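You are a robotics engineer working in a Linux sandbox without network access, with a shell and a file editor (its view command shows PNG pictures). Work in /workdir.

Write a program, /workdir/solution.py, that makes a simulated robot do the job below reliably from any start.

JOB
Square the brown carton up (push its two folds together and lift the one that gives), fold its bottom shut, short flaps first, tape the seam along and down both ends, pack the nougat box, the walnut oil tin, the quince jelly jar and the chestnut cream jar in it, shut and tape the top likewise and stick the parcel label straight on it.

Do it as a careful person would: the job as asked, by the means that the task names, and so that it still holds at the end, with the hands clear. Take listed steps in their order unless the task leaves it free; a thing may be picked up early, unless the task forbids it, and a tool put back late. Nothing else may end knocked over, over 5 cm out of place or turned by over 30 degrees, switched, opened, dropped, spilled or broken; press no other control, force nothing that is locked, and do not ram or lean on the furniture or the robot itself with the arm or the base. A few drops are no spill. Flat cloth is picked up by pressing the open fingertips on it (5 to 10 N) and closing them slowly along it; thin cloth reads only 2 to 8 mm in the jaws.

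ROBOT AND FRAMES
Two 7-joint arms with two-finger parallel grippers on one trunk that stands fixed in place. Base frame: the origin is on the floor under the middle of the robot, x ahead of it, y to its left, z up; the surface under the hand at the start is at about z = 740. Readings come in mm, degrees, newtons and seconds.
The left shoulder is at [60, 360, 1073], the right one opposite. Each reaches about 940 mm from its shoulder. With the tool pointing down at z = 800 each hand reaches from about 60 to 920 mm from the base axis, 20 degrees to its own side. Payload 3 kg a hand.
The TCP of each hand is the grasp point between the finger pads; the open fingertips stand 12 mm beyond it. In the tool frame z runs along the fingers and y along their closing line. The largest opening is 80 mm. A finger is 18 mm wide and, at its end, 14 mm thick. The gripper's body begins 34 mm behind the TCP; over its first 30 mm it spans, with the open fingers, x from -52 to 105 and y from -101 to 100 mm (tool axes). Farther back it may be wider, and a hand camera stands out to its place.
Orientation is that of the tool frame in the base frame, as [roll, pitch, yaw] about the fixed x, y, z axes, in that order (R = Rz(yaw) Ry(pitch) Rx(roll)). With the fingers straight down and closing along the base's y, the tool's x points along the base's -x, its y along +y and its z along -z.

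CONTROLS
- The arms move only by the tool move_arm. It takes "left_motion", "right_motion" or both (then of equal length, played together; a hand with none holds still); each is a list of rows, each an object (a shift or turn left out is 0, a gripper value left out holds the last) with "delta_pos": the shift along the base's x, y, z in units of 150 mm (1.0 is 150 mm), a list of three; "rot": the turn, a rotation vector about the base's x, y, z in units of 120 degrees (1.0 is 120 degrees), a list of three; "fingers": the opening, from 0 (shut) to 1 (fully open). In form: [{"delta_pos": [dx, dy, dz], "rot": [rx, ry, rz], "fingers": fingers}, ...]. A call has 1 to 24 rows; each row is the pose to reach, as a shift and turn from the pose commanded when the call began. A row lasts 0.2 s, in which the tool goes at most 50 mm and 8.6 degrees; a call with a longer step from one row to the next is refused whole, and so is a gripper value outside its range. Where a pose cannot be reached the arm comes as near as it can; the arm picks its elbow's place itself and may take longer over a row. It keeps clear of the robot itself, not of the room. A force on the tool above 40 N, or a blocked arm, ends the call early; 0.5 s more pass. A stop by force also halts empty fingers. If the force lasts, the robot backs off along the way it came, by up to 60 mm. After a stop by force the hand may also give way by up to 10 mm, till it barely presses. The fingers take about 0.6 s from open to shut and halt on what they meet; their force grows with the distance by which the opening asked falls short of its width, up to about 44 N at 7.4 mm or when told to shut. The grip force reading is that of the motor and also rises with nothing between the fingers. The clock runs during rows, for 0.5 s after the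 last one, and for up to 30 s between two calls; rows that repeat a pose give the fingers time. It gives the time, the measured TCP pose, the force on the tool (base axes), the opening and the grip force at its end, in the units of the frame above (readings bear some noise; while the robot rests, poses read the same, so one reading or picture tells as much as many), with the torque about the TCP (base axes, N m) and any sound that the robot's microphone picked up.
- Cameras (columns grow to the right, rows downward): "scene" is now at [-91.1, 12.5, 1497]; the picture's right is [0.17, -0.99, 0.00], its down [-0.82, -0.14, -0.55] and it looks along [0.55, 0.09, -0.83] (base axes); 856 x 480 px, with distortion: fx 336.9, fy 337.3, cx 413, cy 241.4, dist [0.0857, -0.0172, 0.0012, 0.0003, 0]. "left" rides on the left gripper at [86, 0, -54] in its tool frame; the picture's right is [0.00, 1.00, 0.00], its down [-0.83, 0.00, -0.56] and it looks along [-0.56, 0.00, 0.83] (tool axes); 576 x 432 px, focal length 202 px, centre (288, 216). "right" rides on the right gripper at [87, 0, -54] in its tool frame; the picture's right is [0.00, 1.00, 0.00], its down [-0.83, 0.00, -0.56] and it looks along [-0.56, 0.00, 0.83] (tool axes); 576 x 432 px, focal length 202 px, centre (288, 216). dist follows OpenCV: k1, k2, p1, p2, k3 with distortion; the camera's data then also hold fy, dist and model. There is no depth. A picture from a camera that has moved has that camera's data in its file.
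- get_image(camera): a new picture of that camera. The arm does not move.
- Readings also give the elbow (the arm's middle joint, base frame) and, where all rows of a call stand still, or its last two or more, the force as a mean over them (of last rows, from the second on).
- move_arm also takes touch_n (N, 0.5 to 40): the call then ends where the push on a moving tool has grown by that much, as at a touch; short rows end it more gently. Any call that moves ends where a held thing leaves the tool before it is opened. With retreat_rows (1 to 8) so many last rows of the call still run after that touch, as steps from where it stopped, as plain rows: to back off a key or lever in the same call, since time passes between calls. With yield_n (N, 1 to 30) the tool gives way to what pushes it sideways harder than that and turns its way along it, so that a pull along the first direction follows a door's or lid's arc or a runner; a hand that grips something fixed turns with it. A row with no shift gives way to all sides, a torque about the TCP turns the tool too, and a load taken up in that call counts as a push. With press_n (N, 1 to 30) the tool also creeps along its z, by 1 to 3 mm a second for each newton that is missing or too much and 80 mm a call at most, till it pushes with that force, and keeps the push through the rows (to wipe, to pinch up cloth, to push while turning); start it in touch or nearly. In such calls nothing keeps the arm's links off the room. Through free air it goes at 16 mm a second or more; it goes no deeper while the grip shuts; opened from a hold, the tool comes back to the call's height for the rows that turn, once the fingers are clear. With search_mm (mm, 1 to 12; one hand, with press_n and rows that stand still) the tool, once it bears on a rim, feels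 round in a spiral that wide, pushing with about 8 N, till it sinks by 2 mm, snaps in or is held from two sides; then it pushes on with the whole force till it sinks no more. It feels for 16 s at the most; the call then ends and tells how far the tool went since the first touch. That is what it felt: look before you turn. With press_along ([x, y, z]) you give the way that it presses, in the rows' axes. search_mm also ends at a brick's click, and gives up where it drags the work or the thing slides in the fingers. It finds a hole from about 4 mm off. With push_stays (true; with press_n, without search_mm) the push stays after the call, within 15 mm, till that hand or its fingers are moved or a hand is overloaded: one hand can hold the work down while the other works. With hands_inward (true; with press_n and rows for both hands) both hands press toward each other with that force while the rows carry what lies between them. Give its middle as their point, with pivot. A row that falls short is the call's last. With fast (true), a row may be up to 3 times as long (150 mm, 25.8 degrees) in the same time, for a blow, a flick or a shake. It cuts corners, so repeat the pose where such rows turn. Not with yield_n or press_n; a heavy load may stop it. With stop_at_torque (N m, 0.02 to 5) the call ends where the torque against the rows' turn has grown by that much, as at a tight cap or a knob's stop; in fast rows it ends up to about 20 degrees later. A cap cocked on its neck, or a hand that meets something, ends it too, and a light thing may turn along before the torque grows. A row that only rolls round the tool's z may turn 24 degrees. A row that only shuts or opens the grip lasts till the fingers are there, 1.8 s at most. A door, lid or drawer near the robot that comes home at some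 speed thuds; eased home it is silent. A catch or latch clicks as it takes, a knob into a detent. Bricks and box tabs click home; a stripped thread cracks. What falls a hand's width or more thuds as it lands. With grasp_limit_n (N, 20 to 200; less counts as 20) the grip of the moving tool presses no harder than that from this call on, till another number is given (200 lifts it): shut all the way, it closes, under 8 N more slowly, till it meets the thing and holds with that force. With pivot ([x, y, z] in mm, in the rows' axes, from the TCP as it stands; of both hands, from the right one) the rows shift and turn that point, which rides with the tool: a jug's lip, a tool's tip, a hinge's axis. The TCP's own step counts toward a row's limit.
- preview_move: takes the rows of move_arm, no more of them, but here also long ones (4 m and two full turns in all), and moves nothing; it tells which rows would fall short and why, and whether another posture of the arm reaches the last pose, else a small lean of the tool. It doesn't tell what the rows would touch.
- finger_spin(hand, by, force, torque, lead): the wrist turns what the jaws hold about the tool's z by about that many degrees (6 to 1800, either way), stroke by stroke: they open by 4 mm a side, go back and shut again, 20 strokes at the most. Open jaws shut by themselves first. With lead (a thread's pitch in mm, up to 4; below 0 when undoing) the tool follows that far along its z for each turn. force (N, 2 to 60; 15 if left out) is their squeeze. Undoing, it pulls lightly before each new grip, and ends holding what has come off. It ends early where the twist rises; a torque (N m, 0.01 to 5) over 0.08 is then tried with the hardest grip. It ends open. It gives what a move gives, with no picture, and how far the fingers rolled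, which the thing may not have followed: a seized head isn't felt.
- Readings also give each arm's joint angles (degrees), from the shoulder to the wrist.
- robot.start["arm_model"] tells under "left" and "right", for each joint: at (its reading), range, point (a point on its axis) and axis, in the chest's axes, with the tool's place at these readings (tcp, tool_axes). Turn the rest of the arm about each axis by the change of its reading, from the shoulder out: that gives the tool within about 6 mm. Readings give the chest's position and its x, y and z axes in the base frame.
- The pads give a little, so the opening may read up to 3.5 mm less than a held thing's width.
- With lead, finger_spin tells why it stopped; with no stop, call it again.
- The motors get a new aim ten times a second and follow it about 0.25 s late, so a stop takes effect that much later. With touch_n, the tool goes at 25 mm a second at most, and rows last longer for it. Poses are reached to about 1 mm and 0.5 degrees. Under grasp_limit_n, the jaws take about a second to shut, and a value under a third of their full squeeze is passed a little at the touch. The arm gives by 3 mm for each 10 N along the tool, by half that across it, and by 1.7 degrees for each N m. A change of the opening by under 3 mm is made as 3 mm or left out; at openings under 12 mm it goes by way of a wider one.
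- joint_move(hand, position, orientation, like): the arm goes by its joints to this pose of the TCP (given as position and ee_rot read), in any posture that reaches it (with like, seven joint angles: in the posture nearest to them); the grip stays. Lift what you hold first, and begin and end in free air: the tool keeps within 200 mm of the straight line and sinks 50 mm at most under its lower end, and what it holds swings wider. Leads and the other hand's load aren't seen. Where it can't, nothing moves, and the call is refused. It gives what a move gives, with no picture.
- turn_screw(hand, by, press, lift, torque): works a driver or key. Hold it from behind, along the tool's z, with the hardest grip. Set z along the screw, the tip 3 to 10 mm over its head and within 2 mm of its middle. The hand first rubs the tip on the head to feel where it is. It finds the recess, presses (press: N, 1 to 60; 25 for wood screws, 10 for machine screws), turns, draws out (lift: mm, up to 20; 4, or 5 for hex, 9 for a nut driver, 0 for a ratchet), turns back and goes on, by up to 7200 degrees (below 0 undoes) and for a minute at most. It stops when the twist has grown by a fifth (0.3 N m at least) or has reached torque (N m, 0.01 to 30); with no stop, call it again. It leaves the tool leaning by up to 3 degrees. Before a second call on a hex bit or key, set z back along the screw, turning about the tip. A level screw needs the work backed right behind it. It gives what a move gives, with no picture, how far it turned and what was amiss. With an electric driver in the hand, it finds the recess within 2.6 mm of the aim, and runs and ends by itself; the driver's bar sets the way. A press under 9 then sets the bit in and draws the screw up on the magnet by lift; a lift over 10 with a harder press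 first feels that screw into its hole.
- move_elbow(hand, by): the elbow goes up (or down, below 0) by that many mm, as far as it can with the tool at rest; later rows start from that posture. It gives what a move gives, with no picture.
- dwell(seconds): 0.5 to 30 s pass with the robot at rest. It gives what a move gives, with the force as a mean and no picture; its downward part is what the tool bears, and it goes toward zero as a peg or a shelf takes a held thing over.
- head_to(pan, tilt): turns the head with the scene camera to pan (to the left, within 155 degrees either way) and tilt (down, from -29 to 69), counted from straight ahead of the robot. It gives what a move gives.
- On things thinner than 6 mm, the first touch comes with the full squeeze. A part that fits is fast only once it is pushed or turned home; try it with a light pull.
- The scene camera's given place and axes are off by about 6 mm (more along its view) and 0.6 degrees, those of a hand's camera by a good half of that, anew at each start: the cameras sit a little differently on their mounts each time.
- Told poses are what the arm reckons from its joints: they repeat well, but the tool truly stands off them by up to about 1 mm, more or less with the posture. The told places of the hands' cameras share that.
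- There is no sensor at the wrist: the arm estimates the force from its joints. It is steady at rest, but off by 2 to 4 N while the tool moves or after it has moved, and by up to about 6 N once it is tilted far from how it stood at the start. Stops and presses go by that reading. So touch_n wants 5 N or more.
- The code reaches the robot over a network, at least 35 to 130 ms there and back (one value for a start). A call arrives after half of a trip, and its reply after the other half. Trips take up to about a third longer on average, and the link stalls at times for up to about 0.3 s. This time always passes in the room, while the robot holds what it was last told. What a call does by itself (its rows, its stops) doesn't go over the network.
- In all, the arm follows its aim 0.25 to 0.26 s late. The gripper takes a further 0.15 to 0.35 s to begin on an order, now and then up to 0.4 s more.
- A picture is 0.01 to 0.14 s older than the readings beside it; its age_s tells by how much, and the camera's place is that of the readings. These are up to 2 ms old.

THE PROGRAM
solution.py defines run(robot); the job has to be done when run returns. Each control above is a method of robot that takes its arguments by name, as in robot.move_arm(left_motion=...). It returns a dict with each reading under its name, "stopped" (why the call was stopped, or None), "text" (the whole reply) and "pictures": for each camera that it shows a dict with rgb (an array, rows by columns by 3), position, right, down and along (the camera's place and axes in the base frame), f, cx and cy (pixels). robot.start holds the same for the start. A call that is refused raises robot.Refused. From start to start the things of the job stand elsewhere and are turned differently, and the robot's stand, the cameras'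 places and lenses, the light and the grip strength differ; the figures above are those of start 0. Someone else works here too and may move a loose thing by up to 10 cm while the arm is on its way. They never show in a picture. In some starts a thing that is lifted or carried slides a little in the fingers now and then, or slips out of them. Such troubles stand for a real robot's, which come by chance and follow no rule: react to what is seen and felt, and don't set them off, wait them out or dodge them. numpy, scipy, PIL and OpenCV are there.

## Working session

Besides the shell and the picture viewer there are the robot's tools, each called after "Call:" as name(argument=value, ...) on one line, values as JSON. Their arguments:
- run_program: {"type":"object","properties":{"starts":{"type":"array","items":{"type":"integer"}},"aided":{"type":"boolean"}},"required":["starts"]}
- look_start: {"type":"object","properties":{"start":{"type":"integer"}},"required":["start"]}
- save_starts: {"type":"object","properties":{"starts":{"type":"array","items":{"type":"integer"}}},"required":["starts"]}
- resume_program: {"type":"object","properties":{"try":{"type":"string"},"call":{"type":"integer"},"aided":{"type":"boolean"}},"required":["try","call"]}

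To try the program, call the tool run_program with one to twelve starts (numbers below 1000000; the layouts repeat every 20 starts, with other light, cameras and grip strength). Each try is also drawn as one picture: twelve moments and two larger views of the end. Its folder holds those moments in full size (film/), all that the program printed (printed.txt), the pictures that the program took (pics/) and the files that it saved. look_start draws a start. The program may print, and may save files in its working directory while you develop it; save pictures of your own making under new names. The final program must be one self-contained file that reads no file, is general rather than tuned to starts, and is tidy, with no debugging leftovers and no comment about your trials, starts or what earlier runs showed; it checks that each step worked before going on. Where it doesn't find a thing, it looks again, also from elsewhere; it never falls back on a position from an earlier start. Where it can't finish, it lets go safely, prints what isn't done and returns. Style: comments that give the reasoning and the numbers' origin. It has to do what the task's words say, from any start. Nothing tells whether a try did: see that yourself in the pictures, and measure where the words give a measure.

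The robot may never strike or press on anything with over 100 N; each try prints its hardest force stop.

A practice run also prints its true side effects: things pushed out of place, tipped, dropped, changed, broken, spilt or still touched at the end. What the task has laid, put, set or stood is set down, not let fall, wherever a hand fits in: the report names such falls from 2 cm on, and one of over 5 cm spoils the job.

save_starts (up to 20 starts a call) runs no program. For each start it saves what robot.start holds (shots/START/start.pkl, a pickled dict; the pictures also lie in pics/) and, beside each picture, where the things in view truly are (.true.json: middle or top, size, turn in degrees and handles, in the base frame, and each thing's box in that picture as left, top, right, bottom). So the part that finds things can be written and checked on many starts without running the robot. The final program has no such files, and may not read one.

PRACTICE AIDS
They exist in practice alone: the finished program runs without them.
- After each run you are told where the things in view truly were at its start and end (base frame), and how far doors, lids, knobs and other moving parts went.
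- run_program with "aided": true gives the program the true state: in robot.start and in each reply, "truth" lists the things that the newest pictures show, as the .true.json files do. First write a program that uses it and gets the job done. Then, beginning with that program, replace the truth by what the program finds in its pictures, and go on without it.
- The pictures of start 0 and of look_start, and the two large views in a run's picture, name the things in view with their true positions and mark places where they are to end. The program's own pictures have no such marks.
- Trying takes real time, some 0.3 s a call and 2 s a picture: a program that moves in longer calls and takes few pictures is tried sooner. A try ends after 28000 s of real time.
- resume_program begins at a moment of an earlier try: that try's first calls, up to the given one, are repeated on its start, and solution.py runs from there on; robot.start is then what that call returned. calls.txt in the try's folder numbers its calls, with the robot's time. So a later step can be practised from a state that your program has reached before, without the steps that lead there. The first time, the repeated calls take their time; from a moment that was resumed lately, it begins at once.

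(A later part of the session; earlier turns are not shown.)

View /workdir/runs/116_start161/film.png

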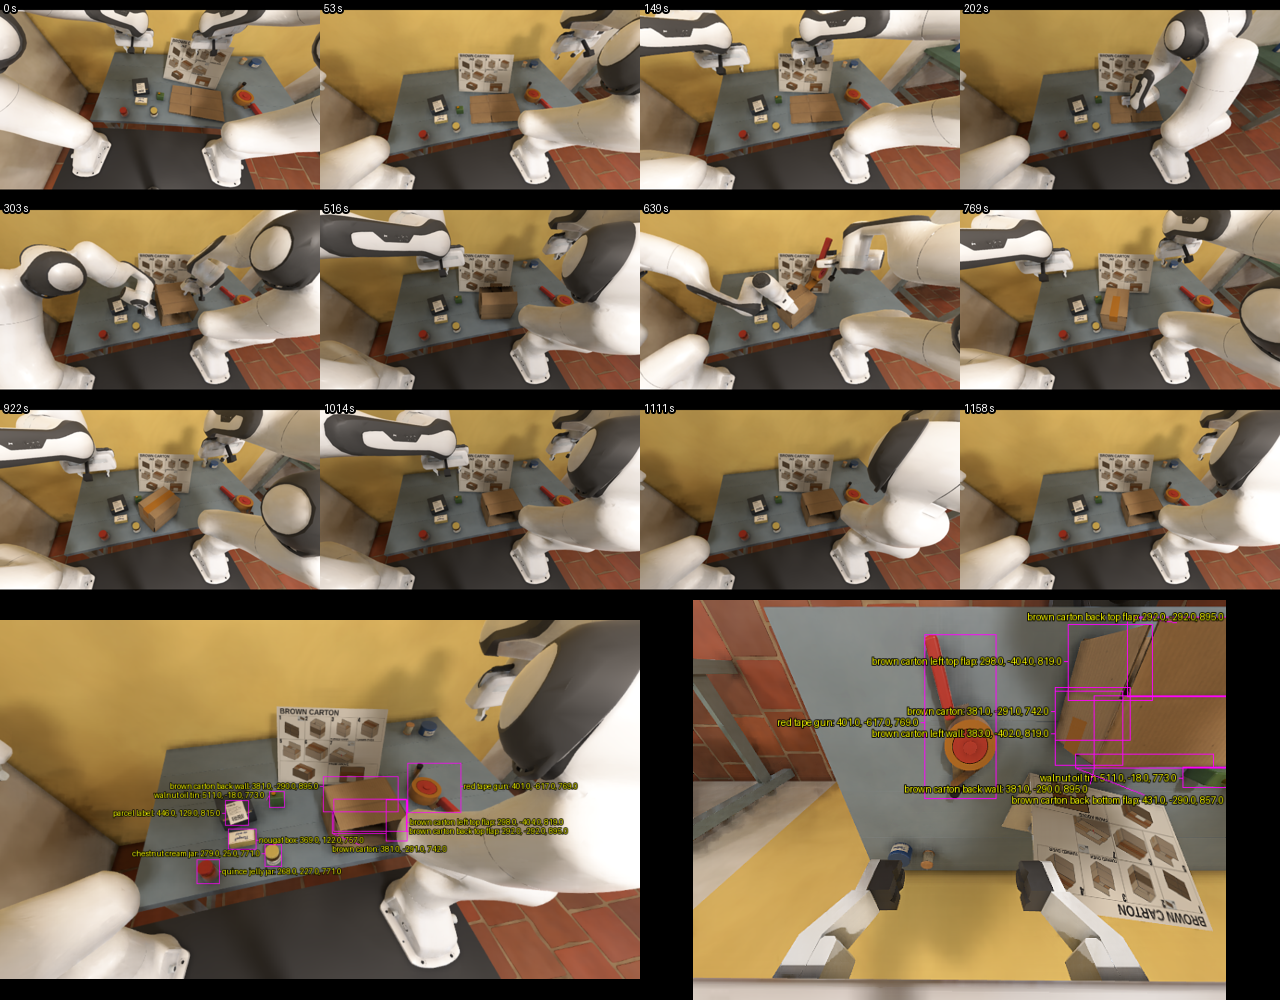

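```bash
cd /workdir && grep -n "    def " src/d_job.py | sed -n 1,200p | awk -F'def ' '{printf "%s%s | ", $1, substr($2,1,index($2,"(")-1)}' | tr -s ' '; echo; sed -n '/def rolling_way/,/def flap_hold/p' src/d_job.py | head -120
```

```text
51: __init__ | 61: achieve | 84: back_off | 96: best | 110: free_place | 123: take | 127: seen_from | 152: look_again | 160: grips | 177: carry | 183: check_hold | 211: survey | 218: choose_station | 240: set_aside | 250: move_good | 256: moves | 268: lifts | 294: slide_away | 300: room | 303: options | 322: gun_stands | 333: gun_at | 337: move_gun | 367: gun_mishaps | 384: room_at_gun | 389: carry_gun | 393: options | 400: lowest | 410: set_gun_down | 419: turn_gun_over | 426: arc | 430: places | 438: options | 455: topple_gun | 463: options | 492: drag_gun | 496: merit | 506: drag | 525: square_up | 527: go_on | 542: left_stop | 549: prise | 555: poses | 576: crank | 582: notch | 618: fold | 620: long_ones_in | 627: fold_short | 647: fold_long | 654: on_left_flap | 658: sweep | 692: shift | 710: stroke | 711: at | 728: roller_at | 733: taping_ways | 744: tape | 759: go_on | 780: hold_shut | 794: lay_strip | 802: look | 809: at | 842: turn_over | 843: go_on | 853: rolling_way | 867: at | 876: roll | 891: way_to_flap | 898: ways_to_flap | 903: take_flap | 911: holding | 921: pull | 926: options | 942: raise_short_flaps | 944: bend | 956: set_long_flaps | 958: wrong | 961: plan | 980: bend | 1002: pack | 1003: off | 1017: stowing_ways | 1040: packed | 1055: stow | 1075: label | 1078: labelled | 1086: go_on | 1111: dabbing | 1115: labelling_ways | 1120: holding | 1137: draw_label | 1146: lay_label | 1150: dab | 1171: tidy_up | 1181: steps | 
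    def rolling_way(carton, after, hand, ahead):
        """A finger's back presses on an end wall; at 48 degrees the hand's body clears the carton.

        It presses off the middle, to keep the hand off the table. The carton that is still open leans to the right,
        so it is taken near the top, and higher on the right: the squeeze then holds it square.
        """
        u, side = carton.u, 1 if hand == 'right' else -1
        leans = carton.lying and not carton.shut_below
        up = 42 if leans else 25 * carton.lying
        contact = Z * (up + 3 * side * leans) - carton.v * 34
        square = carton.but(skew=90, foot=carton.foot + u * up * cosd(carton.skew) * leans)
        sag = Z * (HALF_SHORT + up) * (1 - sind(carton.skew)) * leans
        was, will = square.middle[2] - TABLE, after.middle[2] - TABLE + 2 * carton.lying

        def at(angle, squeeze, lift):
            R = turn(u, ahead - angle) @ leaning(-carton.v, u * side, 48)
            middle = square.foot + (after.foot - square.foot) * angle / 90 + Z * (
                was * cosd(angle) + will * sind(angle) + lift)
            return place(middle + turn(u, -angle) @ contact + u * side * (113.5 - squeeze), R, tip(R, 80, -u * side))

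        return ([shifted(at(0, gap, 0), -sag) for gap in (-25, -3)] + [at(0, 5, 0)]
                + [at(a, 5, 5) for a in range(0, 91, 10)] + [at(90, 5, 0), at(90, -20, 0)])

    def roll(self, carton):
        """Squeezes the end walls between both hands and rolls the top away by a quarter turn, on to the station."""
        rig = self.rig
        after = carton.but(foot=self.station, lying=not carton.lying, shut_below=carton.shut_below or not carton.lying,
                           shut_above=False, flaps=[0] * 4)
        self.expected = [after]
        ways = {}
        for hand, aheads in (('left', (45, 35, 25, 55)), ('right', (30, 20, 40, 50))):
            options = [(hand, ahead, self.rolling_way(carton, after, hand, ahead)) for ahead in aheads]
            ways[hand] = self.best((option for option in options if rig.room(option[2], hand_points(80)) > 3), 6)[2]
        rig.prepare(fingers=80, **ways)
        rig.move_in_legs(ways, {1: 45, 2: 8, 4: 2, 13: 12, 14: 3, 15: 6}, swing=5)

    # -------------------------------------------------------------------------------------------------- packing

    def way_to_flap(self, carton, side, lean):
        """Open fingers come down round a short flap's edge, however it leans, set it upright and tilt it outward."""
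        upright, edge = (carton.on_flap(side, angle, 66, CARD / 2) for angle in (0, carton.flap(side)))
        edge[2] = max(edge[2], upright[2] - 9)              # any lower, the hand would rest on the long flaps
        R, tilt = leaning(-carton.v, -carton.v, lean), turn(np.cross(Z, carton.wall(side)[2]), 15 + 4 * self.attempt)
        return [(edge + Z * 45, R), (edge, R), (upright, R), (upright - Z * 66 + tilt @ Z * 66, tilt @ R)]

    def ways_to_flap(self, carton, side):
        """Each hand's ways to a short flap, the nearer hand's first."""
        hands = sorted(HANDS, key=lambda hand: hand != side)
        return [(hand, self.way_to_flap(carton, side, lean)) for hand, lean in product(hands, (0, 20, -15))]

    def take_flap(self, hand, way):
        rig = self.rig
        rig.grip(hand, 40)
        rig.move(**{hand: way[0]})
        rig.move(step=10, **{hand: way[1:3]})
        rig.grip(hand, 0)

    @contextmanager
    def holding(self, hand, way):
        """Holds the carton by a short flap that is tilted outward. Pressed down, the carton stays in place."""
        rig = self.rig
        self.take_flap(hand, way)
        down = Z * (rig.feel(hand, -Z, 13, 12, stride=2) or 12)
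        rig.move(swing=3, **{hand: shifted(way[3], -down)})
        yield
        rig.move(step=2, swing=3, **{hand: [shifted(way[2], -down), way[2]]})
        rig.grip(hand, 30)

    def pull(self, carton, farthest, but=None):
        """Draws the open carton along its length by a short flap, as far as there is room."""
        rig, shape = self.rig, np.vstack([carton.but(shut_above=True).block().points(25), *carton.parts()])
        least = min(5, rig.room([STILL], shape, but) - 1)

        def options():
            for by in np.outer((1, 0.7, 0.4), carton.u * farthest):
                if (rig.room([STILL, shifted(STILL, by)], shape, but) > least
                        and self.eyes.table.distance(carton.foot + by + FOOTING * 0.7).max() < 0):
                    for hand, way in self.ways_to_flap(carton, HANDS[int(farthest > 0)]):
                        yield hand, by, way[:3] + [shifted(way[2], by)]

        rig.park(*HANDS)
        hand, by, way = self.best(option for option in options() if rig.room(option[-1], hand_points(40)) > 3)
        note('  pull', by)
        self.expected = [carton.but(foot=carton.foot + by)]
        rig.prepare(**{hand: way})
        self.take_flap(hand, way)
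        rig.move(step=8, **{hand: way[-1]})
        rig.grip(hand, 30)

    def raise_short_flaps(self):
        """A short flap that leans in would be caught by the hand or a good. Tilted outward, it comes back upright."""
        def bend(carton):
            rig, side = self.rig, max(HANDS, key=carton.flap)
            rig.park(*HANDS)
            hand, way = self.best(o for o in self.ways_to_flap(carton, side) if rig.room(o[1], hand_points(40)) > 3)
            self.expected = [carton.but(flaps=np.where(np.isin(SIDES, side), 0, carton.flaps))]
            rig.prepare(**{hand: way})
            with self.holding(hand, way):
                tr(rig, 'raised')
                rig.call('dwell', seconds=0.5)

        self.achieve('raise the short flaps', lambda c: max(map(c.flap, HANDS)) < 10 + 2 * self.attempt, bend, tries=4)

    def set_long_flaps(self, low, high, outward):
        """Brings the long flaps between two angles. They spring back by 20 degrees, or by half of a wide bend."""
        def wrong(carton):
            return [side for side in ('back', 'front') if not low < carton.flap(side) < high]

        def plan(carton, sides, hand, lean):
            """The other hand's hold on a short flap, and this hand's ways along the long ones."""
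            end, ways = carton.u * (1 if hand == 'right' else -1), []
            for side in sides:
                out, angle = carton.wall(side)[2], carton.flap(side)
                R = turn(carton.u, 12 * (side == 'back')) @ leaning(end, end, 15)         # away from the leaflet
                if angle > low:                             # the fingertips push on its inner face
                    way = [place(carton.on_flap(side, a, 64, 0) + end * 50 + Z * 2, R, tip(R, 0, out - Z))
                           for a in np.linspace(angle + 16, outward, 12)]
                else:                                       # the fingers' back pushes on its free edge
                    way = [place(carton.on_flap(side, a) + end * 50 - Z * 14, R, tip(R, 0, -out - Z))
                           for a in np.linspace(angle, 8, 8)]
```

```bash
cd /workdir && sed -n 26,150p src/d_job.py; cat dev/rs; cat dev/dd
```

```text
EDGE = (-9, 0, 12)                                          # the fingertips' edge away from the camera


def swings(a, b):
    """Ways from one pose to another with the wrist turning either way round."""
    middle = between(a, b, 0.5)
    return [[a, middle, b], [a, (middle[0], turn(Z, 180) @ middle[1]), b]]


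def on_gun(stand, grip):
    """The hand's pose for a grip on the gun that lies at a stand (foot, yaw)."""
    return compose((stand[0], turn(Z, stand[1])), grip)


def roll_of(gun):
    """The middle of the gun's tape roll."""
    return gun.centre + gun.axes @ vec(37, 10, 0)


def load_points(block, grip, opening=30):
    """The hand and what it holds, in tool axes."""
    return np.vstack([hand_points(opening), (block.points(30) - grip[0]) @ grip[1]])


class Job:
    def __init__(self, robot):
        self.rig = Rig(robot)
        self.eyes, self.things = Eyes(self.rig), self.rig.things
        self.carton = self.station = self.gun_home = self.gun_stand = self.pick = None
        self.expected, self.attempt = [], 0
        self.released = {}                                  # where a good has just left the fingers
        self.gun_tries = iter(range(45))                    # for the whole job, so that a gun that is gone ends it

    # ------------------------------------------------------------------------------------------ ways of working

    def achieve(self, what, done, action, tries=3):
        """Acts on the carton and looks at it until it is as it should be."""
        for self.attempt in range(tries):
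            if done(self.carton):
                return
            self.expected = []                              # the action says how it may leave the carton
            note('ACT', what, action.__name__, '#%d' % self.rig.robot.n)
            try:
                action(self.carton)
            except Trouble as trouble:
                print(f'While trying to {what}: {trouble}')
                note('TROUBLE', what, trouble)
                self.expected *= not isinstance(trouble, Cramped)
                self.back_off()
            self.carton = self.eyes.carton(*self.expected, self.carton)
            if GUN in self.eyes.lost or not self.gun_at(self.gun_stand, 50):
                with suppress(Trouble):
                    self.move_gun([self.gun_stand])
                self.carton = self.eyes.carton(self.carton)
            tr(self.rig)
        if not done(self.carton):
            raise Trouble(f'could not {what}')

    def back_off(self):
        """Lets go and draws the hands back along their fingers, then up and aside."""
        rig = self.rig
        for hand in HANDS:
            if rig.aim[hand][0][2] < CLEAR - 5:
                with suppress(Trouble):
                    rig.grip(hand, min(80, rig.width(hand) + 12))
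                    rig.slide(hand, -40 * rig.aim[hand][1][:, 2], step=10)
        for way_out, hand in product((rig.rise, rig.park, rig.park), HANDS):      # one may wait for the other
            with suppress(Trouble):
                way_out(hand)

    def best(self, options, enough=10, least=0):
        """The first option (hand, ..., its way or both hands' ways) that is followed with ease, else the easiest."""
        eases = []
        for option in options:
            ways = option[-1] if isinstance(option[-1], dict) else {option[0]: option[-1]}
            eases.append((self.rig.ease(**ways), option))
            if eases[-1][0] >= enough:
                break
        ease, option = max(eases, key=lambda pair: pair[0], default=(0, None))
        note('  best', len(eases), round(ease))
        if ease <= least:
            raise Cramped('neither arm finds a way')
        return option

    def free_place(self, wish, cloud, footing, but=(), also=()):
        """The place near a wish at which a cloud of points is clear of all things and others are on the table.

        The arms' reach is wide but shallow, so it rather gives way sideways.
        """
        spots = Plan(level(wish), (300, 400), 10).points.reshape(-1, 3)
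        spots = spots[self.eyes.table.distance(spots[:, None] + footing).max(1) < 0]
        blocks = [thing for name, thing in self.things.items() if name not in but] + list(also)
        for spot in spots[np.argsort(np.linalg.norm((spots - level(wish)) * (3, 1, 0), axis=1))]:
            if all(block.distance(cloud + spot).min() > 8 for block in blocks):
                return spot
        return None

    def take(self, name, choose):
        """Grips a thing. choose gives (hand, opening, way) for it; the way begins with the grip."""
        rig, eyes, stance = self.rig, self.eyes, self.things[name].stance

        def seen_from(hand, pose):
            rig.move(**{hand: pose})
            return eyes.spot(name, [eyes.view(hand)], self.things[name].foot) and self.things[name].stance == stance

        for _ in range(4):
            before = self.things[name]
            hand, opening, way = choose(before)
            over = shifted(way[0], Z * 70 + (before.foot - level(way[0][0])) * (stance > 0))
            rig.prepare(fingers=opening, but=name, **{hand: [over] + way})
            if not any(seen_from(hand, shifted(over, Z * up)) for up in ((130, 60) if stance else (0, 130))):
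                break
            thing = self.things[name]                       # someone may have moved it meanwhile
            twist = wrap(thing.yaw - before.yaw, 360 if name == GUN or stance else 180)
            twist *= len(STANCES[name][stance].yaws) > 1    # an upright jar is the same all round
            if max(distance(thing.foot, before.foot), abs(twist)) < (15 if stance else 7):
                self.pick = thing.foot + turn(Z, twist) @ (way[0][0] - before.foot), turn(Z, twist) @ way[0][1]
                rig.move(step=15, wary=True, **{hand: [shifted(self.pick, Z * 50), self.pick]})
                width = rig.grip(hand, *SQUEEZE.get((name, stance), (0, 200)))
                if not 15 < width < opening - 3 or rig.squeeze(hand) < 5:
                    break
                note('  took', name, rig.width(hand), rig.squeeze(hand), rig.force(hand).round())
                return hand, opening, [self.pick] + way[1:]
        eyes.lost.add(name)
        raise Trouble(f'the {name} is not where it seemed to be')
#!/usr/bin/env python3
# rs [TRYDIR STEP] [until=K] : builds the development solution.py, optionally resuming from a checkpoint
import sys,glob,pickle,base64,os
os.chdir('/workdir')
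s=''.join(open(f).read() for f in sorted(glob.glob(os.environ.get('SRC','src')+'/[a-d]_*.py'))+['dev/aid.py'])
a=[x for x in sys.argv[1:] if '=' not in x]
for x in sys.argv[1:]:
    if '=' in x: s+='\n%s=%s\n'%(x.split("=")[0].upper(),x.split("=",1)[1])
if a:
    d=sorted(glob.glob('runs/%s*'%a[0]))[0]; raw=open(f'{d}/ck_{a[1]}.pkl','rb').read()
    s+='\nRESUME=%r\n'%base64.b64encode(raw); print(os.path.basename(d),'call',pickle.loads(raw)['n'])
open('solution.py','w').write(s); compile(s,'solution.py','exec')
#!/bin/bash
cd /workdir; dev/rs; export OMP_NUM_THREADS=1; a=(); b=(); i=0; for s in "$@"; do if ((i++%2)); then b+=($s); else a+=($s); fi; done
(python3 dev/dry.py ${a[@]} > /tmp/d1 2>&1 & python3 dev/dry.py ${b[@]} > /tmp/d2 2>&1; wait); cat /tmp/d1 /tmp/d2 | grep -v "^  " | sed "s, table;,;,; s,  *, ,g; s, | HITS {},,; s,\. , ,g" | cut -c1-420
```

```bash
cd /workdir && sed -n 690,727p src/d_job.py; sed -n 840,853p src/d_job.py; sed -n 1170,1200p src/d_job.py; cat dev/dry.py | head -90; cat dev/aid.py | head -90
```

```text
    # --------------------------------------------------------------------------------------------------- taping

    def shift(self, carton, foot, yaw):
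        """One stroke that turns the standing carton between the open hands towards a yaw.

        Before and after, they push it towards a place, across the walls that they touch. The left hand is at ease
        on walls that face between 70 and 160 degrees, so a half turn takes three strokes.
        """
        rig, wanted = self.rig, yaw - carton.yaw
        facing = [(wrap(carton.yaw + 90 * k), half) for k, half in enumerate((113.5, 78.5) * 2)]
        by, normal, half = max(((np.clip(a + wanted, 70, 160) - a, a, half) for a, half in facing if 62 < a < 168),
                               key=lambda stroke: stroke[0] * np.sign(wanted))
        normals = np.array([heading(normal), heading(normal + by)])
        before, after = normals * np.linalg.solve(normals @ normals.T + 0.02 * np.eye(2),
                                                  normals @ (foot - carton.foot))[:, None]
        turns = round((carton.yaw + by + 60) / 180)         # the walls are named anew as the back comes to the front
        self.expected = [carton.but(foot=carton.foot + before + after, yaw=carton.yaw + by - 180 * turns,
                                    flaps=np.roll(carton.flaps, 2 * turns))]
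        note('  stroke', carton.foot, carton.yaw, by, normal)

        def stroke(start, camera):
            def at(share, gap, moved):
                out = heading(start + by * share)
                R = leaning(out * camera, out, 10)
                return place(carton.top - Z * 32 + moved + out * (half + gap), R, tip(R, 0, -out))

            return ([at(0, 20, Z * 80), at(0, 20, 0), at(0, -1.5, 0)]
                    + [at(share, -1.5, before) for share in np.linspace(0, 1, 7)]
                    + [at(1, gap, before + after + Z * up) for gap, up in ((-1.5, 0), (14, 0), (14, 80))])

        # Once the top is shut, the right hand's camera may also stand in over it.
        options = [{'left': stroke(normal, 1), 'right': stroke(normal + 180, camera)}
                   for camera in ((-1, 1) if carton.shut_above else (1,))]
        ways, = self.best((ways,) for ways in options if rig.room(ways['right'], hand_points(80)) > 3)
        rig.prepare(fingers=80, **ways)
        rig.move_in_legs(ways, {1: 45, 2: 12, 3: 4, 4: 10, 7: 10, 10: 10, 11: 10, 13: 20}, swing=4)

    @staticmethod
    # --------------------------------------------------------------------------------------------- turning over

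    def turn_over(self):
        def go_on(carton):
            if not carton.lying and (abs(carton.yaw + 90) > 8 or abs(carton.foot[1] - self.station[1]) > 15):
                self.shift(carton, self.station, -90)
            else:
                self.roll(carton)

        self.choose_station()
        self.achieve('turn the carton over', lambda c: c.shut_below and not c.lying, go_on, tries=7)

    @staticmethod
    def rolling_way(carton, after, hand, ahead):

    def tidy_up(self):
        """Lets go of everything, returns the gun to where it lay, and clears the hands."""
        self.back_off()
        try:
            if self.gun_home:
                self.move_gun([(self.gun_home.foot, self.gun_home.yaw)])
        except Trouble as trouble:
            print(f'Not done: put the tape gun back ({trouble}).')
        self.back_off()

    def steps(self):
        return [('find everything and make room', self.survey), ('square the carton up', self.square_up),
                ('fold the bottom', self.fold), ('tape the bottom', self.tape),
                ('turn the carton over', self.turn_over), ('pack the goods', self.pack), ('fold the top', self.fold),
                ('tape the top', self.tape), ('stick the label on', self.label)]
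"""kinematics-only stand-in for the robot: dry.py starts..."""
import sys,pickle,os,inspect,time
os.makedirs('/tmp/dry/%d'%os.getpid(),exist_ok=True); os.chdir('/tmp/dry/%d'%os.getpid())
exec(open('/workdir/solution.py').read())
LAY=pickle.load(open('/workdir/dev/layouts.pkl','rb')); OUT=[]; S={}
def caller():
    return next((f.function for f in inspect.stack(0) if (f.function in Job.__dict__ or f.function in('bend','go_on')) and f.function not in('take','best','carry','gun_mishaps')),'?')
def note(*a):
    if a[0]=='  plan':
        if len(a)<3 or a[2][0]<3: OUT.append('%s:%s %s'%(caller()+str(next(f.lineno for f in inspect.stack(0) if f.function==caller())),a[1][0],a[2][0] if len(a)>2 else 'NONE'))
    elif a[0]=='  stroke' and os.environ.get('WHY'): OUT.append(str(a[1:]))
    elif a[0]=='  best' and a[2]<5: OUT.append('%s:best%d=%d'%(caller(),a[1],a[2]))
    elif a[0]=='  best' and caller() in('go_on','lay_label','tape','lay_strip'): OUT.append('%s %d:%d'%(caller()[:4],a[1],a[2]))
    elif a[0] in('  option','station','tape at','  aside','  slide','TROUBLE','GAVE UP','TROUBLE gun') or 'Trace' in str(a[0]) or 'Error' in str(a[0]): OUT.append(' '.join(str(x[:2].round()) if isinstance(x,np.ndarray) else str(x) for x in a[:3]))
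print=lambda *a:None
def meet(s):
    S=[]
    for h in HANDS:
        P,ax,tool=(x[0] for x in s.arm[h].forward(s.q[h]))
        S.append(([(P[4]+ax[4]*8+ax[5]*6,122),(P[6]-tool[:,2]*16,69)],[(P[7]+tool@vec(23,k*132,-33),-11) for k in(-1,1)]+[(P[7]+tool@vec(90,0,-38),8)]))
    (W1,H1),(W2,H2)=S
    return min(distance(a[0],b[0])-a[1]-b[1] for A,B in((W1,W2),(W1,H2),(H1,W2)) for a in A for b in B)
class Dry:
    class Refused(Exception): pass
    def __init__(s,n):
        s.start=pickle.load(open(f'/workdir/shots/{n}/start.pkl','rb'))
        s.arm={h:Arm(s.start,h,{}) for h in HANDS}; s.q={h:np.radians([s.start[h+'_joint angles']]) for h in HANDS}
        s.cmd={h:(np.array(s.start[h+'_position']),Rotation.from_euler('xyz',s.start[h+'_ee_rot'],degrees=True).as_matrix()) for h in HANDS}
        s.w={h:80 for h in HANDS}; s.hits={}; s.log=[]; s.swings=0
    def rep(s,text=''):
        r=dict(s.start,text=text,stopped=None)
        for h in HANDS:
            r[h+'_position']=list(s.cmd[h][0]); r[h+'_ee_rot']=list(Rotation.from_matrix(s.cmd[h][1]).as_euler('xyz',degrees=True)); r[h+'_joint angles']=list(np.degrees(s.q[h][0])); r[h+'_gripper_width']=s.w[h]; r[h+'_grasp_force']=20
        return r
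    def move_arm(s,**kw):
        t=''
        first=dict(s.cmd)
        for i in range(24):
            for h,row in [(h,kw[h+'_motion'][i]) for h in HANDS if i<len(kw.get(h+'_motion',[]))]:
                p0,R0=first[h]
                s.cmd[h]=(p0+150*np.array(row.get('delta_pos',[0,0,0])),Rotation.from_rotvec(120*np.array(row.get('rot',[0,0,0.])),degrees=True).as_matrix()@R0)
                s.q[h],miss=s.arm[h].solve(s.q[h],s.cmd[h],4)
                if miss[0]>2: t='%s out of reach in %s %s'%(h,[(f.function,f.lineno) for f in inspect.stack(0)[3:6]],np.degrees(s.q[h][0]).round())
                if os.environ.get('TRACE') and caller() in os.environ['TRACE'].split(','): s.log.append('%s %s %s %s %.0f'%(caller(),h[0],s.cmd[h][0].round(),np.degrees(s.q[h][0]).round(),miss[0]))
                if miss[0]>2 and s.log: sys.stdout.write('\n'.join(s.log[-int(os.environ.get('N',60))::3])+'\n'); os._exit(sys.stdout.flush() or 0)
                g=round(meet(s)); k=caller() if g<25 else 0
                if 0: s.hits['ARMS '+k]=min(s.hits.get('ARMS '+k,99),g)
                if 'fingers' in row:
                    s.w[h]=80*row['fingers'] or 22*any(f.function=='take' for f in inspect.stack(0))
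                if s.cmd[h][0][2]<1100:
                    P=hand_points(s.w[h])@s.cmd[h][1].T+s.cmd[h][0]
                    if os.environ.get('EXT') and 'job' in S and S['job'].station is not None:
                        Q=(P-S['job'].station)[P[:,2]<825]
                        if len(Q): E=S.setdefault('ext',{}).setdefault(caller(),[999,-999,999,-999]); E[:]=min(E[0],Q[:,0].min()),max(E[1],Q[:,0].max()),min(E[2],Q[:,1].min()),max(E[3],Q[:,1].max())
                    for n,b in S['things'].items():
                        d=b.distance(P).min()
                        if d<2 and not(caller() in('stow','move_good','carry_gun','set_gun_down','lay_strip','draw_label','lay_label') and b.distance(s.cmd[h][0][None])[0]<80):
                            k=caller()+'/'+n[:4]; s.hits[k]=min(s.hits.get(k,9),round(d))
        return s.rep(t)
    def joint_move(s,hand,position,orientation,like):
        if s.w[hand]==22: OUT.append('loaded swing in '+caller())
        s.cmd[hand]=(np.array(position),Rotation.from_euler('xyz',orientation,degrees=True).as_matrix()); s.q[hand]=np.radians([like]); return s.rep()
    def __getattr__(s,k): return lambda **kw:s.rep()
def survey(e):
    L=S['L']; e.table=Block((0,0,0),(720,1400,2000)).put(L['table'],0); S['things']=e.things
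    L.setdefault(LEAFLET,(L['table']+X*140,-90))
    for n in KINDS: e.things[n]=KINDS[n].body.put(*L[n])
    e.things['oddments']=Block((250,-535,60),(110,170,120)).put(L['table'],0); e.rig.park(*HANDS); return Carton(*L['flat'],lying=True,skew=2)
def carton(e,*g):
    e.overview(g[0].foot); return g[0]
Eyes.survey=survey; Eyes.carton=carton; Eyes.view=lambda e,n:namedtuple("V","name")(n); Eyes.spot=lambda *a,**k:True; Eyes.find=lambda e,n,v:e.things[n]; Eyes.gun_in_hand=lambda e,*g:np.zeros(5)
Eyes.shows_inside=lambda e,c,n:c.but(shut_above=True).block().distance(e.things[n].centre)<0
Eyes.taped=lambda e,views,*a:S['tape'][-1] if views is e.views else len(views)>0 or OUT.append('no glance at tab')
def wrapm(name,after):
    f=getattr(Job,name)
    def g(job,*a): r=f(job,*a); after(job,*a); return r
    g.__name__=name; setattr(Job,name,g)
wrapm('lay_strip',lambda j,c:S['tape'].update({1:1}))
wrapm('shift',lambda j,c,f,y:y<-180 and j.expected[0].yaw>c.yaw and S['tape'].update({1:S['tape'][-1],-1:S['tape'][1]}))
wrapm('tape',lambda j:S['tape'].update({1:0,-1:0}))
wrapm('lay_label',lambda j,*a:S.update(label=1)); wrapm('draw_label',lambda j,*a:S.update(drawn=1))
def _cg(j,stands):
    f=compose(j.rig.last_low,inverse(j.pick)); g=j.things[GUN]; p,R=compose(f,(g.foot,turn(Z,g.yaw))); j.things[GUN]=KINDS[GUN].body.put(p,bearing(R[:,0])); OUT.append('gun %s %.0f'%(p[:2].round(),j.things[GUN].yaw))
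wrapm('carry_gun',_cg); wrapm('set_gun_down',lambda j,p:setattr(j.rig,'last_low',p))
def why(rig,hand,rows,others):
    arm=rig.arms[hand]; q=arm.postures(rows[0],rig.joints(hand))
    if not len(q): return 'unreachable start %s'%rows[0][0]
    j,r,trail=arm.follow(q,rows,others); ease=np.minimum(j,r); k=ease.argmax(); T=trail[k]; prev=np.vstack([q[k],T[:-1]])
    terms={}
    for i,(p,o) in enumerate(zip(rows,others)):

# ---- development aids
import re, pickle, time, traceback, warnings, base64
warnings.filterwarnings('ignore')
np.set_printoptions(precision=1,suppress=True,linewidth=200)
LOG=open('log.txt','w'); KNOWN={}; DATA=[]; RESUME=None; ROBOT=[None]
def note(*a):
    print(*a,file=LOG); LOG.flush()
def truth(rep):
    t=rep.get('truth') or []
    if isinstance(t,dict): t=t['things']
    return {x['name']:x for x in t}
def true_carton(like):
    """the true carton in the stance of like"""
    g=lambda n:vec(*KNOWN['brown carton'+n]['centre'])
    l,r,f,k=g(' left wall'),g(' right wall'),g(''),g(' back wall'); mid=(l+r+f+k)/4
    u=heading(KNOWN['brown carton']['yaw']); u=u if u@like.u>0 else -u
    c=like.but(foot=mid,yaw=like.yaw+wrap(bearing(u)-like.yaw)); skew=KNOWN['brown carton left wall']['now']
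    flaps=[]
    for side in SIDES:
        m,_,out,_,h=c.but(skew=skew).wall(side); p=m+c.axes[:,2]*(h+20)
        n=min((n for n in KNOWN if n.endswith(' flap')),key=lambda n:np.linalg.norm(vec(*KNOWN[n]['centre'])-p))
        flaps.append(KNOWN[n]['now'])
    return c.but(skew=skew,flaps=flaps)
def versus(eyes,name,got):
    try:
        if name=='carton':
            t=true_carton(got); return 'ERR',(got.foot-t.foot)[:2],round(got.yaw-t.yaw,1),round(got.skew-t.skew,1),got.flaps-t.flaps
        t=KNOWN[{'tape gun':'red tape gun'}.get(name,name)]; p=vec(*t['centre'][:2])
        if name==FEEDER: p=p-heading(t['yaw']+90)[:2]*12.4
        return 'ERR',got[:2]-p,0 if 'jar' in name else round(wrap(got[2]-t['yaw'],180),1)
    except KeyError: return ()
class Counted:
    def __init__(s,r,n=0): s.r=r; s.n=n; s.start=r.start; s.Refused=r.Refused; KNOWN.update(truth(r.start))
    def __getattr__(s,k):
        def f(**kw):
            assert s.n<CAP,"call cap"; out=getattr(s.r,k)(**kw); s.n+=1; s.last=out; T=truth(out)
            for n,t in T.items():
                if n in KNOWN and 'carton' not in n and np.linalg.norm(vec(*t['centre'])-KNOWN[n]['centre'])>12 and abs(t['centre'][2]-KNOWN[n]['centre'][2])<2 and t['foot_top_z'][0]<742: note('  MOVED #%d'%s.n,n,KNOWN[n]['centre'],t['centre'])
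            KNOWN.update(T)
            for l in out['text'].split('\n'):
                if l.startswith('heard') and not re.fullmatch(r'heard:( rip,?)+',l): note('  #%d'%s.n,l[:80])
            if out.get('stopped'): note('  #%d STOP'%s.n,out['stopped'][:150])
            return out
        return f
_view=Eyes.view
def _saving(self,name):
    v=_view(self,name); p=self.rig.robot.last['pictures'][name]
    DATA.append(dict(n=self.rig.robot.n,name=name,told=v.told,error=v.error.copy(),tone=self.table_tones[name],clear=np.packbits(v.clear>0.5),truth=pickle.dumps(KNOWN),pic={k:x for k,x in p.items() if k!='rgb'}))
    with open('views.pkl','ab') as f: pickle.dump(DATA[-1],f)
    return v
Eyes.view=_saving
def tr(rig,tag=''):
    f=KNOWN.get('brown carton'); fl=' / '.join(' '.join('%s%.0f'%(s[0],KNOWN.get('brown carton %s %s flap'%(s,end),{'now':0})['now']) for s in SIDES) for end in('bottom','top')) if f else ''
    note('   ',tag,'#%d'%rig.robot.n,f and (KNOWN['brown carton left wall']['now'],f['centre'],f['yaw'],f['tilt']),fl,'L',rig.force('left').round(),'R',rig.force('right').round())

def gun_truth(rig,grip):
    g=KNOWN.get('red tape gun')
    if g:
        p,R=compose(rig.pose('right'),inverse(grip)); c,h=(R.T@(vec(*x)-p)-Z*29 for x in(g['centre'],g['handles'][0]))
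        note('    gun in hand: centre err',c,'roller side err %.1f'%(c[2]+(c[2]-h[2])*141.5/93),rig.force('right').round())
def good_truth(rig,carton,name):
    g=KNOWN.get(name)
    if g: note('    packed',name,turn(Z,-carton.yaw)@(vec(*g['centre'])-carton.foot),g['yaw'],g['tilt'],g['foot_top_z'])
def label_truth(rig,tag):
    l=KNOWN.get('parcel label')
    if l: note('    label',tag,l['centre'],l['yaw'],l['tilt'],l['foot_top_z'],rig.force('left').round())
def save_job(job,k):
    e=job.eyes; B=lambda b:b and dict(b.__dict__)
    pickle.dump(dict(n=job.rig.robot.n,k=k,start={a:b for a,b in job.rig.robot.first.items() if a not in('pictures','truth')},things={n:B(b) for n,b in job.things.items()},
        table=B(e.table),errors=e.errors,tones=e.table_tones,mounts=e.mounts,home=B(job.gun_home),stand=job.gun_stand,station=job.station,known=KNOWN,
        carton={n:getattr(job.carton,n) for n in('foot','yaw','lying','shut_below','shut_above','skew','flaps')}),open('ck_%d.pkl'%k,'wb'))
def boot(robot):
    r=Counted(robot); r.first=robot.start
    if not RESUME: return Job(r),0
    S=pickle.loads(base64.b64decode(RESUME)); r.n=S['n']; r.first=S['start']; KNOWN.update(S['known'])
    def B(d):
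        b=Block.__new__(Block); b.stance=0; b.__dict__.update(d); return b
    r.start={**S['start'],**r.dwell(seconds=.5)}; r.start['arm_model']=S['start']['arm_model']
    r.start['pictures']={h:dict(position=X,right=X,down=Y,along=Z) for h in HANDS}
    job=Job(r); e=job.eyes; job.things.update({n:B(d) for n,d in S['things'].items()})
    e.table,e.errors,e.table_tones,e.mounts=B(S['table']),S['errors'],S['tones'],S['mounts']
    job.gun_home,job.station,job.carton=B(S["home"]),S["station"],Carton(**S['carton'])
    job.gun_stand=S.get('stand') or (job.things[GUN].foot,job.things[GUN].yaw); job.things['oddments']=Block((250,-535,60),(110,170,120)).put(e.table.foot,0)
    if CALL:
        r.get_image(camera='scene')
        r.n=CALL+1; job.carton=true_carton(job.carton.but(**STANCE))
    for n in FIX: t=KNOWN[n]; job.things[n]=KINDS[n].body.put(t['centre'],t['yaw'])
    job.carton=e.carton(job.carton)
    return job,S['k']
```

```bash
cd /workdir && sed -n '/^class Rig/,$p' src/a_motion.py
```

```text
class Rig:
    """Both arms, moved by absolute poses."""

    def __init__(self, robot):
        self.robot, self.reply = robot, robot.start
        self.things = {}                                    # name: Block, for all that stands on the table
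        self.arms = {hand: Arm(robot.start, hand, self.things) for hand in HANDS}
        self.aim = {hand: self.pose(hand) for hand in HANDS}          # rows count from the commanded pose

    def pose(self, hand):
        angles = self.reply[hand + '_ee_rot']
        return vec(*self.reply[hand + '_position']), Rotation.from_euler('xyz', angles, degrees=True).as_matrix()

    def force(self, hand):
        return vec(*self.reply[hand + '_ft_force'])

    def width(self, hand):
        return self.reply[hand + '_gripper_width']

    def squeeze(self, hand):
        return self.reply[hand + '_grasp_force']

    def joints(self, hand):
        return np.radians([self.reply[hand + '_joint angles']])

    def call(self, control, **arguments):
        """Calls a control that moves; gives the reason why it ended early, if it did."""
        try:
            self.reply = getattr(self.robot, control)(**arguments)
        except self.robot.Refused as why:
            note('  refused', str(why)[:150])
            raise Cramped(str(why)) from why
        lines = self.reply['text'].split('\n')
        return self.reply['stopped'] or next((line for line in lines if 'out of reach' in line), None)

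    def move(self, step=45, swing=8, wary=False, **ways):
        """Moves one or both hands through poses (left=, right=: a pose or a list) at step mm per 0.2 s.

        A wary move ends at a touch of 15 N, which is well above the force reading's error.
        """
        rows = subdivide(self.aim, {hand: way if isinstance(way, list) else [way] for hand, way in ways.items()},
                         step, swing)
        for first in range(0, len(next(iter(rows.values()))), 24):
            stop = self.call('move_arm', **({'touch_n': 15} if wary else {}), **{hand + '_motion': [
                {'delta_pos': list((p - self.aim[hand][0]) / 150),
                 'rot': list(Rotation.from_matrix(R @ self.aim[hand][1].T).as_rotvec(degrees=True) / 120)}
                for p, R in poses[first:first + 24]] for hand, poses in rows.items()})
            for hand, poses in rows.items():
                self.aim[hand] = self.pose(hand) if stop else poses[first:first + 24][-1]
            if stop:
                for hand in HANDS:
                    if f'{hand} hand out of reach' in stop or 'the other arm' in stop:
                        self.arms[hand].refused.append(self.joints(hand))
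                raise Trouble(stop)

    def move_in_legs(self, ways, steps, swing):
        """Moves both hands through their ways; steps gives the pace up to each pose at which they pause."""
        for first, last in zip([0, *steps], steps):
            self.move(steps[last], swing, **{hand: poses[first:last] for hand, poses in ways.items()})

    def slide(self, hand, by, step=45):
        self.move(step, **{hand: shifted(self.aim[hand], by)})

    def grip(self, hand, opening, newtons=200):
        self.call('move_arm', grasp_limit_n=newtons, **{hand + '_motion': [{'fingers': opening / 80}]})
        return self.width(hand)

    def feel(self, hand, direction, newtons, farthest, stride=1.5):
        """Creeps on until the push has grown by so much; gives the way gone, or None if nothing was met.

        The force reading is only steady at rest, so the hand stops after each stride.
        """
        self.slide(hand, direction * stride)
        rest = self.force(hand)
        for gone in np.arange(2 * stride, farthest + 0.1, stride):
            self.slide(hand, direction * stride)
            if (rest - self.force(hand)) @ direction >= newtons:
                return gone
        return None

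    def room(self, way, shape, but=None, also=()):
        """The least distance between a shape (points in tool axes) on a way and the things on the table."""
        points = np.vstack([shape @ R.T + p for p, R in subdivide({0: way[0]}, {0: way}, 20, 10)[0]])
        blocks = [thing for name, thing in self.things.items() if name != but] + list(also)
        return min((block.distance(points).min() for block in blocks), default=np.inf)

    def rise(self, *hands):
        """Up to the travelling height: straight up at first, then away from joint limits and the other arm."""
        def ease(way):
            joints, _, trail = arm.follow(self.joints(hand), way, [None] * len(way))
            return min(6, joints[0], 6 + arm.ease(trail[:, -1], self.standing_by(hand, 1)[0])[1][0])

        for hand in hands:
            arm, low = self.arms[hand], self.aim[hand]
            if low[0][2] < CLEAR - 5:
                free, R = arm.within(at_height(low, max(low[0][2], 940)), 790), low[1]
                turns = [R, frame(-Z, R[:, 0] + 1e-3 * X)] + [turn(Z, angle) @ R for angle in (25, -25, 60, -60)]
                ends = [arm.hover((low[0] + aside, end))
                        for aside in (0, X * 100, Y * 200 * np.sign(arm.points[0, 1])) for end in turns]
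                ways = [subdivide(self.aim, {hand: [free, end]}, 45, 8)[hand] for end in ends]
                self.move(**{hand: max(ways, key=ease)})

    def plan(self, hand, rows, others, loaded=False):
        """Ways to begin these rows, best first, as (ease, rows that lead there or None, postures on the way)."""
        arm, now = self.arms[hand], self.joints(hand)
        q = arm.postures(rows[0], now)
        leads = [None] * len(q)
        up = arm.hover(self.aim[hand])
        middle = between(up, rows[0], 0.5)
        for via in (middle, (middle[0], turn(Z, 180) @ middle[1])):       # the wrist may turn either way round
            lead = subdivide(self.aim, {hand: [up, via, rows[0]]}, 60, 12)[hand]
            joints, room, trail = arm.follow(now, lead, [others[0]] * len(lead))
            if min(joints[0], room[0]) > 0:
                q, leads = np.vstack([q, trail[:, -1]]), leads + [[via, rows[0]]]
        if not len(q):
            return []
        joints, room, trail = arm.follow(q, rows, others)
        ease = np.minimum(joints, room)
        awkward = np.abs(q[:, 2]) + np.abs(q[:, 4]) / 2      # the elbow or wrist is turned out to the side
        by_rows = np.array([lead is not None for lead in leads])          # gentler on a load than a joint move
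        score = (np.minimum(joints, 20) + np.minimum(room, 12) - 4 * awkward - np.abs(q - now).sum(1) / 2
                 + by_rows * (12 if loaded else 1))
        return [(ease[k], leads[k], trail[k]) for k in np.argsort(-score) if ease[k] > 0]

    def rows_for(self, ways):
        """The ways from the travelling height on, cut into rows for planning."""
        ways = {hand: [self.arms[hand].hover(way[0])] + way for hand, way in ways.items()}
        return subdivide({hand: way[0] for hand, way in ways.items()}, ways, 60, 12)

    def standing_by(self, hand, count):
        """The other arm as it stands, as an obstacle for so many rows."""
        partner = HANDS[hand == 'left']
        return self.arms[partner].obstacle(self.joints(partner)) * count

    def choices(self, rows, loaded=False):
        """Each hand's plans for its rows, best first. Of two, the right arm chooses one that suits the left too."""
        hand = max(rows)
        plans = self.plan(hand, rows[hand], self.standing_by(hand, len(rows[hand])), loaded)
        if len(rows) == 1 or not plans:
            return {hand: plans}
        pairs = []
        for plan in plans[:8]:
            left = self.plan('left', rows['left'], self.arms['right'].obstacle(plan[2]))
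            pairs.append((min(plan[0], left[0][0] if left else 0), [plan], left))
            if pairs[-1][0] > 5:
                break
        _, right, left = max(pairs, key=lambda pair: pair[0])
        return {'right': right + plans, 'left': left}

    def ease(self, **ways):
        """How well the hands can follow these ways; 0 if they can't."""
        return min(plans[0][0] if plans else 0 for plans in self.choices(self.rows_for(ways)).values())

    def prepare(self, fingers=None, loaded=False, but=None, **ways):
        """Brings the hands over the start of their ways, in postures from which the whole ways can be followed.

        They must keep clear of all things but the one named.
        """
        self.rise(*ways)
        rows = self.rows_for(ways)
        choices = self.choices(rows, loaded)
        for hand, plans in choices.items():
            note('  plan', hand, *[(round(e), lead is not None, np.degrees(t[0]).round()) for e, lead, t in plans[:1]])
            if not plans:
                raise Cramped(f'the {hand} arm has no posture for this step')
            if self.room(rows[hand], hand_points(self.width(hand) if fingers is None else fingers), but) < 0:
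                raise Cramped(f'something is in the way of the {hand} hand')
        for hand, plans in choices.items():
            self.bring(hand, rows[hand][0], plans, loaded)
            if fingers is not None and abs(self.width(hand) - fingers) > 1:
                self.grip(hand, fingers)

    def bring(self, hand, pose, plans, loaded):
        """Takes a hand to a pose by the first of these plans that the robot accepts."""
        for _, lead, trail in plans[:4] + [plan for plan in plans if plan[1]]:
            if lead:
                return self.move(step=25 if loaded else 45, **{hand: lead})
            if self.swing_to(hand, pose, trail[0]):
                return None
        arm = self.arms[hand]                               # from the posture of rest the joints find their way
        self.swing_to(hand, PARKED[hand], arm.solve(arm.at[None], PARKED[hand], 25)[0][0])
        if not any(self.swing_to(hand, pose, trail[0]) for _, _, trail in plans[:6]):
            raise Trouble(f'the {hand} arm finds no way to this step')

    def swing_to(self, hand, pose, q):
        """By the joints to a posture; False if the robot knows no way there."""
        angles = Rotation.from_matrix(pose[1]).as_euler('xyz', degrees=True)
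        try:
            stop = self.call('joint_move', hand=hand, position=list(pose[0]), orientation=list(angles),
                             like=list(np.degrees(q)))
        except Cramped:
            return False
        self.aim[hand] = self.pose(hand) if stop else pose
        if stop:
            raise Trouble(stop)
        return True

    def park(self, *hands):
        """Out of the way of the other arm and of the head's view."""
        self.rise(*hands)
        for hand in hands:
            if np.linalg.norm(self.aim[hand][0] - PARKED[hand][0]) > 5:
                self.prepare(**{hand: [PARKED[hand]]})


PARKED = {'left': (vec(390, 560, CLEAR), leaning(-X)), 'right': (vec(390, -620, CLEAR), leaning(-X))}
```

Call:
save_starts(starts=[161])

```text
shots/161: start.pkl, pics/000_scene.true.json, pics/000_right.true.json, pics/000_left.true.json
```

```bash
cd /workdir && sed -n '90,$p' dev/dry.py; cat dev/drybeside.py | head -30; tail -n 30 runs/116_start161/calls.txt | cut -c1-170
```

```text
    for i,(p,o) in enumerate(zip(rows,others)):
        x=T[i:i+1]; m=np.degrees(np.minimum(x-arm.limits[:,0],arm.limits[:,1]-x))[0]; m[3]=min(m[3]+8,(np.degrees(x[0,3])-33)/2)
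        e0=arm.ease(x,None)[1][0]; e1=arm.ease(x,o)[1][0]
        t={'j%d'%(m.argmin()+1):m.min(),'miss':40-20*arm.solve(prev[i:i+1],p,2)[1][0],'jump':55-np.degrees(np.abs(x-prev[i]).max())}
        if e0<m.min()-.01: t['room']=e0
        if e1<min(e0,m.min())-.01: t['other']=e1
        n=min(t,key=t.get); terms[i]=(t[n],n)
    i=next(i for i in terms if terms[i][0]<=max(0,min(v[0] for v in terms.values()))+.01)
    return '%s %.0f row %d/%d at %s q %s'%(terms[i][1],ease[k],i,len(rows),rows[i][0].round(),np.degrees(T[i]).round())
_prep=Rig.prepare
def prep(rig,fingers=None,loaded=False,but=None,**ways):
    if os.environ.get('WHY'):
        rig.rise(*ways); rows=rig.rows_for(ways); C=rig.choices(rows,loaded)
        for h,p in C.items():
            if not p or p[0][0]<(6 if caller()==os.environ['WHY'] else 3): len([o for o in OUT if 'WHY' in o])<3 and OUT.append('\n   WHY %s %s %s\n'%(caller(),h,why(rig,h,rows[h],rig.arms['right'].obstacle(C['right'][0][2]) if h=='left' and len(C)>1 else rig.standing_by(h,len(rows[h])))))
    return _prep(rig,fingers,loaded,but,**ways)
Rig.prepare=prep
def feel(rig,hand,d,n,far,stride=0): rig.slide(hand,d*far*.7); return far*.7
Rig.feel=feel
search=lambda *a:(np.zeros(3),0,1-S['drawn'] if a[3]==10 else S['label'])
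save_job=lambda j,k:S.update(job=j); tr=gun_truth=good_truth=label_truth=lambda *a:None
if os.environ.get('ONLY')=='pack':
    def _skip(j): j.carton=Carton(j.station,-90,lying=False,shut_below=True,flaps=[-45,0,-45,0]); OUT.clear()
    Job.set_long_flaps=lambda *a,**k:0; Job.tidy_up=lambda j:0; Job.steps=lambda j:[('',j.survey),('',lambda:_skip(j)),('',j.pack)]
    _carry=Job.carry
    def _c(j,name,choose):
        def ch(t):
            o=choose(t); w=o[2]; S['w']='%s %s h%.0f d%.0f'%(name[:3],o[0][0],w[1][0][2]-w[0][0][2],distance(w[1][0],w[3][0])); return o
        _carry(j,name,ch); OUT.append(S['w'])
    Job.carry=_c
for n in map(int,sys.argv[1:]):
    S.update(L=LAY[n],tape={1:0,-1:0},label=0,drawn=0,things={}); OUT.clear(); d=Dry(n); t=time.time(); run(d)
    sys.stdout.write('%d (%.0fs): %s | HITS %s\n'%(n,time.time()-t,'; '.join(dict.fromkeys(OUT)),d.hits)); sys.stdout.flush()
    if os.environ.get('EXT'): sys.stdout.write(str({k:np.round(v) for k,v in S['ext'].items()})+'\n')
"""goods dropped beside the open carton: can they be packed? drybeside.py seed count"""
exec(open('/workdir/dev/dry.py').read().split('for n in map(int')[0])
rng=np.random.default_rng(int(sys.argv[1]))
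for it in range(int(sys.argv[2])):
    n=int(rng.integers(20)); S.update(L=LAY[n],tape={1:0,-1:0},label=0,drawn=0,things={}); OUT.clear(); d=Dry(n); t=time.time()
    r=Counted(d); r.first=d.start; job=Job(r); S['job']=job; job.survey(); job.choose_station()
    c=job.carton=Carton(job.station,-90+rng.normal(0,3),False,shut_below=True,flaps=(-46,-2,-47,-2))
    k=int(rng.integers(4)); name=GOODS[k]
    for g in GOODS[:k]: del job.things[g]
    while True:
        st=int(k>1 and rng.random()<.4); th=STANCES[name][st].body.put(c.foot-c.u*rng.uniform(120,190)+c.v*rng.uniform(-130,130),rng.uniform(-180,180),st)
        gap=c.but(shut_above=True).block().distance(th.points(10)).min()
        if gap>1 and job.eyes.table.distance(th.foot)<-30 and all(o.distance(th.points(10)).min()>1 for m,o in job.things.items() if m!=name): break
    job.things[name]=th; OUT.clear(); d.hits.clear()
    try: job.achieve('pack',lambda c:job.packed(c,name),lambda c:job.stow(c,name),tries=6); res='ok'
    except Trouble as e: res='FAIL'
    sys.stdout.write('%s L%d %s st%d gap %.0f at %s yaw %.0f (%.0fs): %s %s\n'%(res,n,name[:6],st,gap,(turn(Z,-c.yaw)@(th.foot-c.foot))[:2].round(),wrap(th.yaw-c.yaw),time.time()-t,'; '.join(o.strip() for o in dict.fromkeys(OUT) if 'best' not in o)[:150],d.hits or '')); sys.stdout.flush()
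617 1111.4 s get_image
618 1117.5 s move_arm
619 1119.4 s move_arm
620 1121.5 s move_arm
621 1122.5 s dwell
622 1122.6 s get_image
623 1125.3 s move_arm
624 1127.8 s move_arm
625 1129.8 s move_arm
626 1130.9 s dwell
627 1131.0 s get_image
628 1133.7 s move_arm
629 1134.8 s move_arm
630 1136.8 s move_arm
631 1138.0 s dwell
632 1138.1 s get_image
633 1141.6 s move_arm
634 1143.0 s move_arm
635 1144.3 s move_arm
636 1145.3 s move_arm
637 1146.1 s move_arm
638 1148.7 s move_arm
639 1149.9 s move_arm
640 1151.3 s move_arm
641 1154.4 s move_arm
642 1155.5 s dwell
643 1155.6 s get_image
644 1156.8 s dwell
645 1156.9 s get_image
646 1158.3 s move_arm
```

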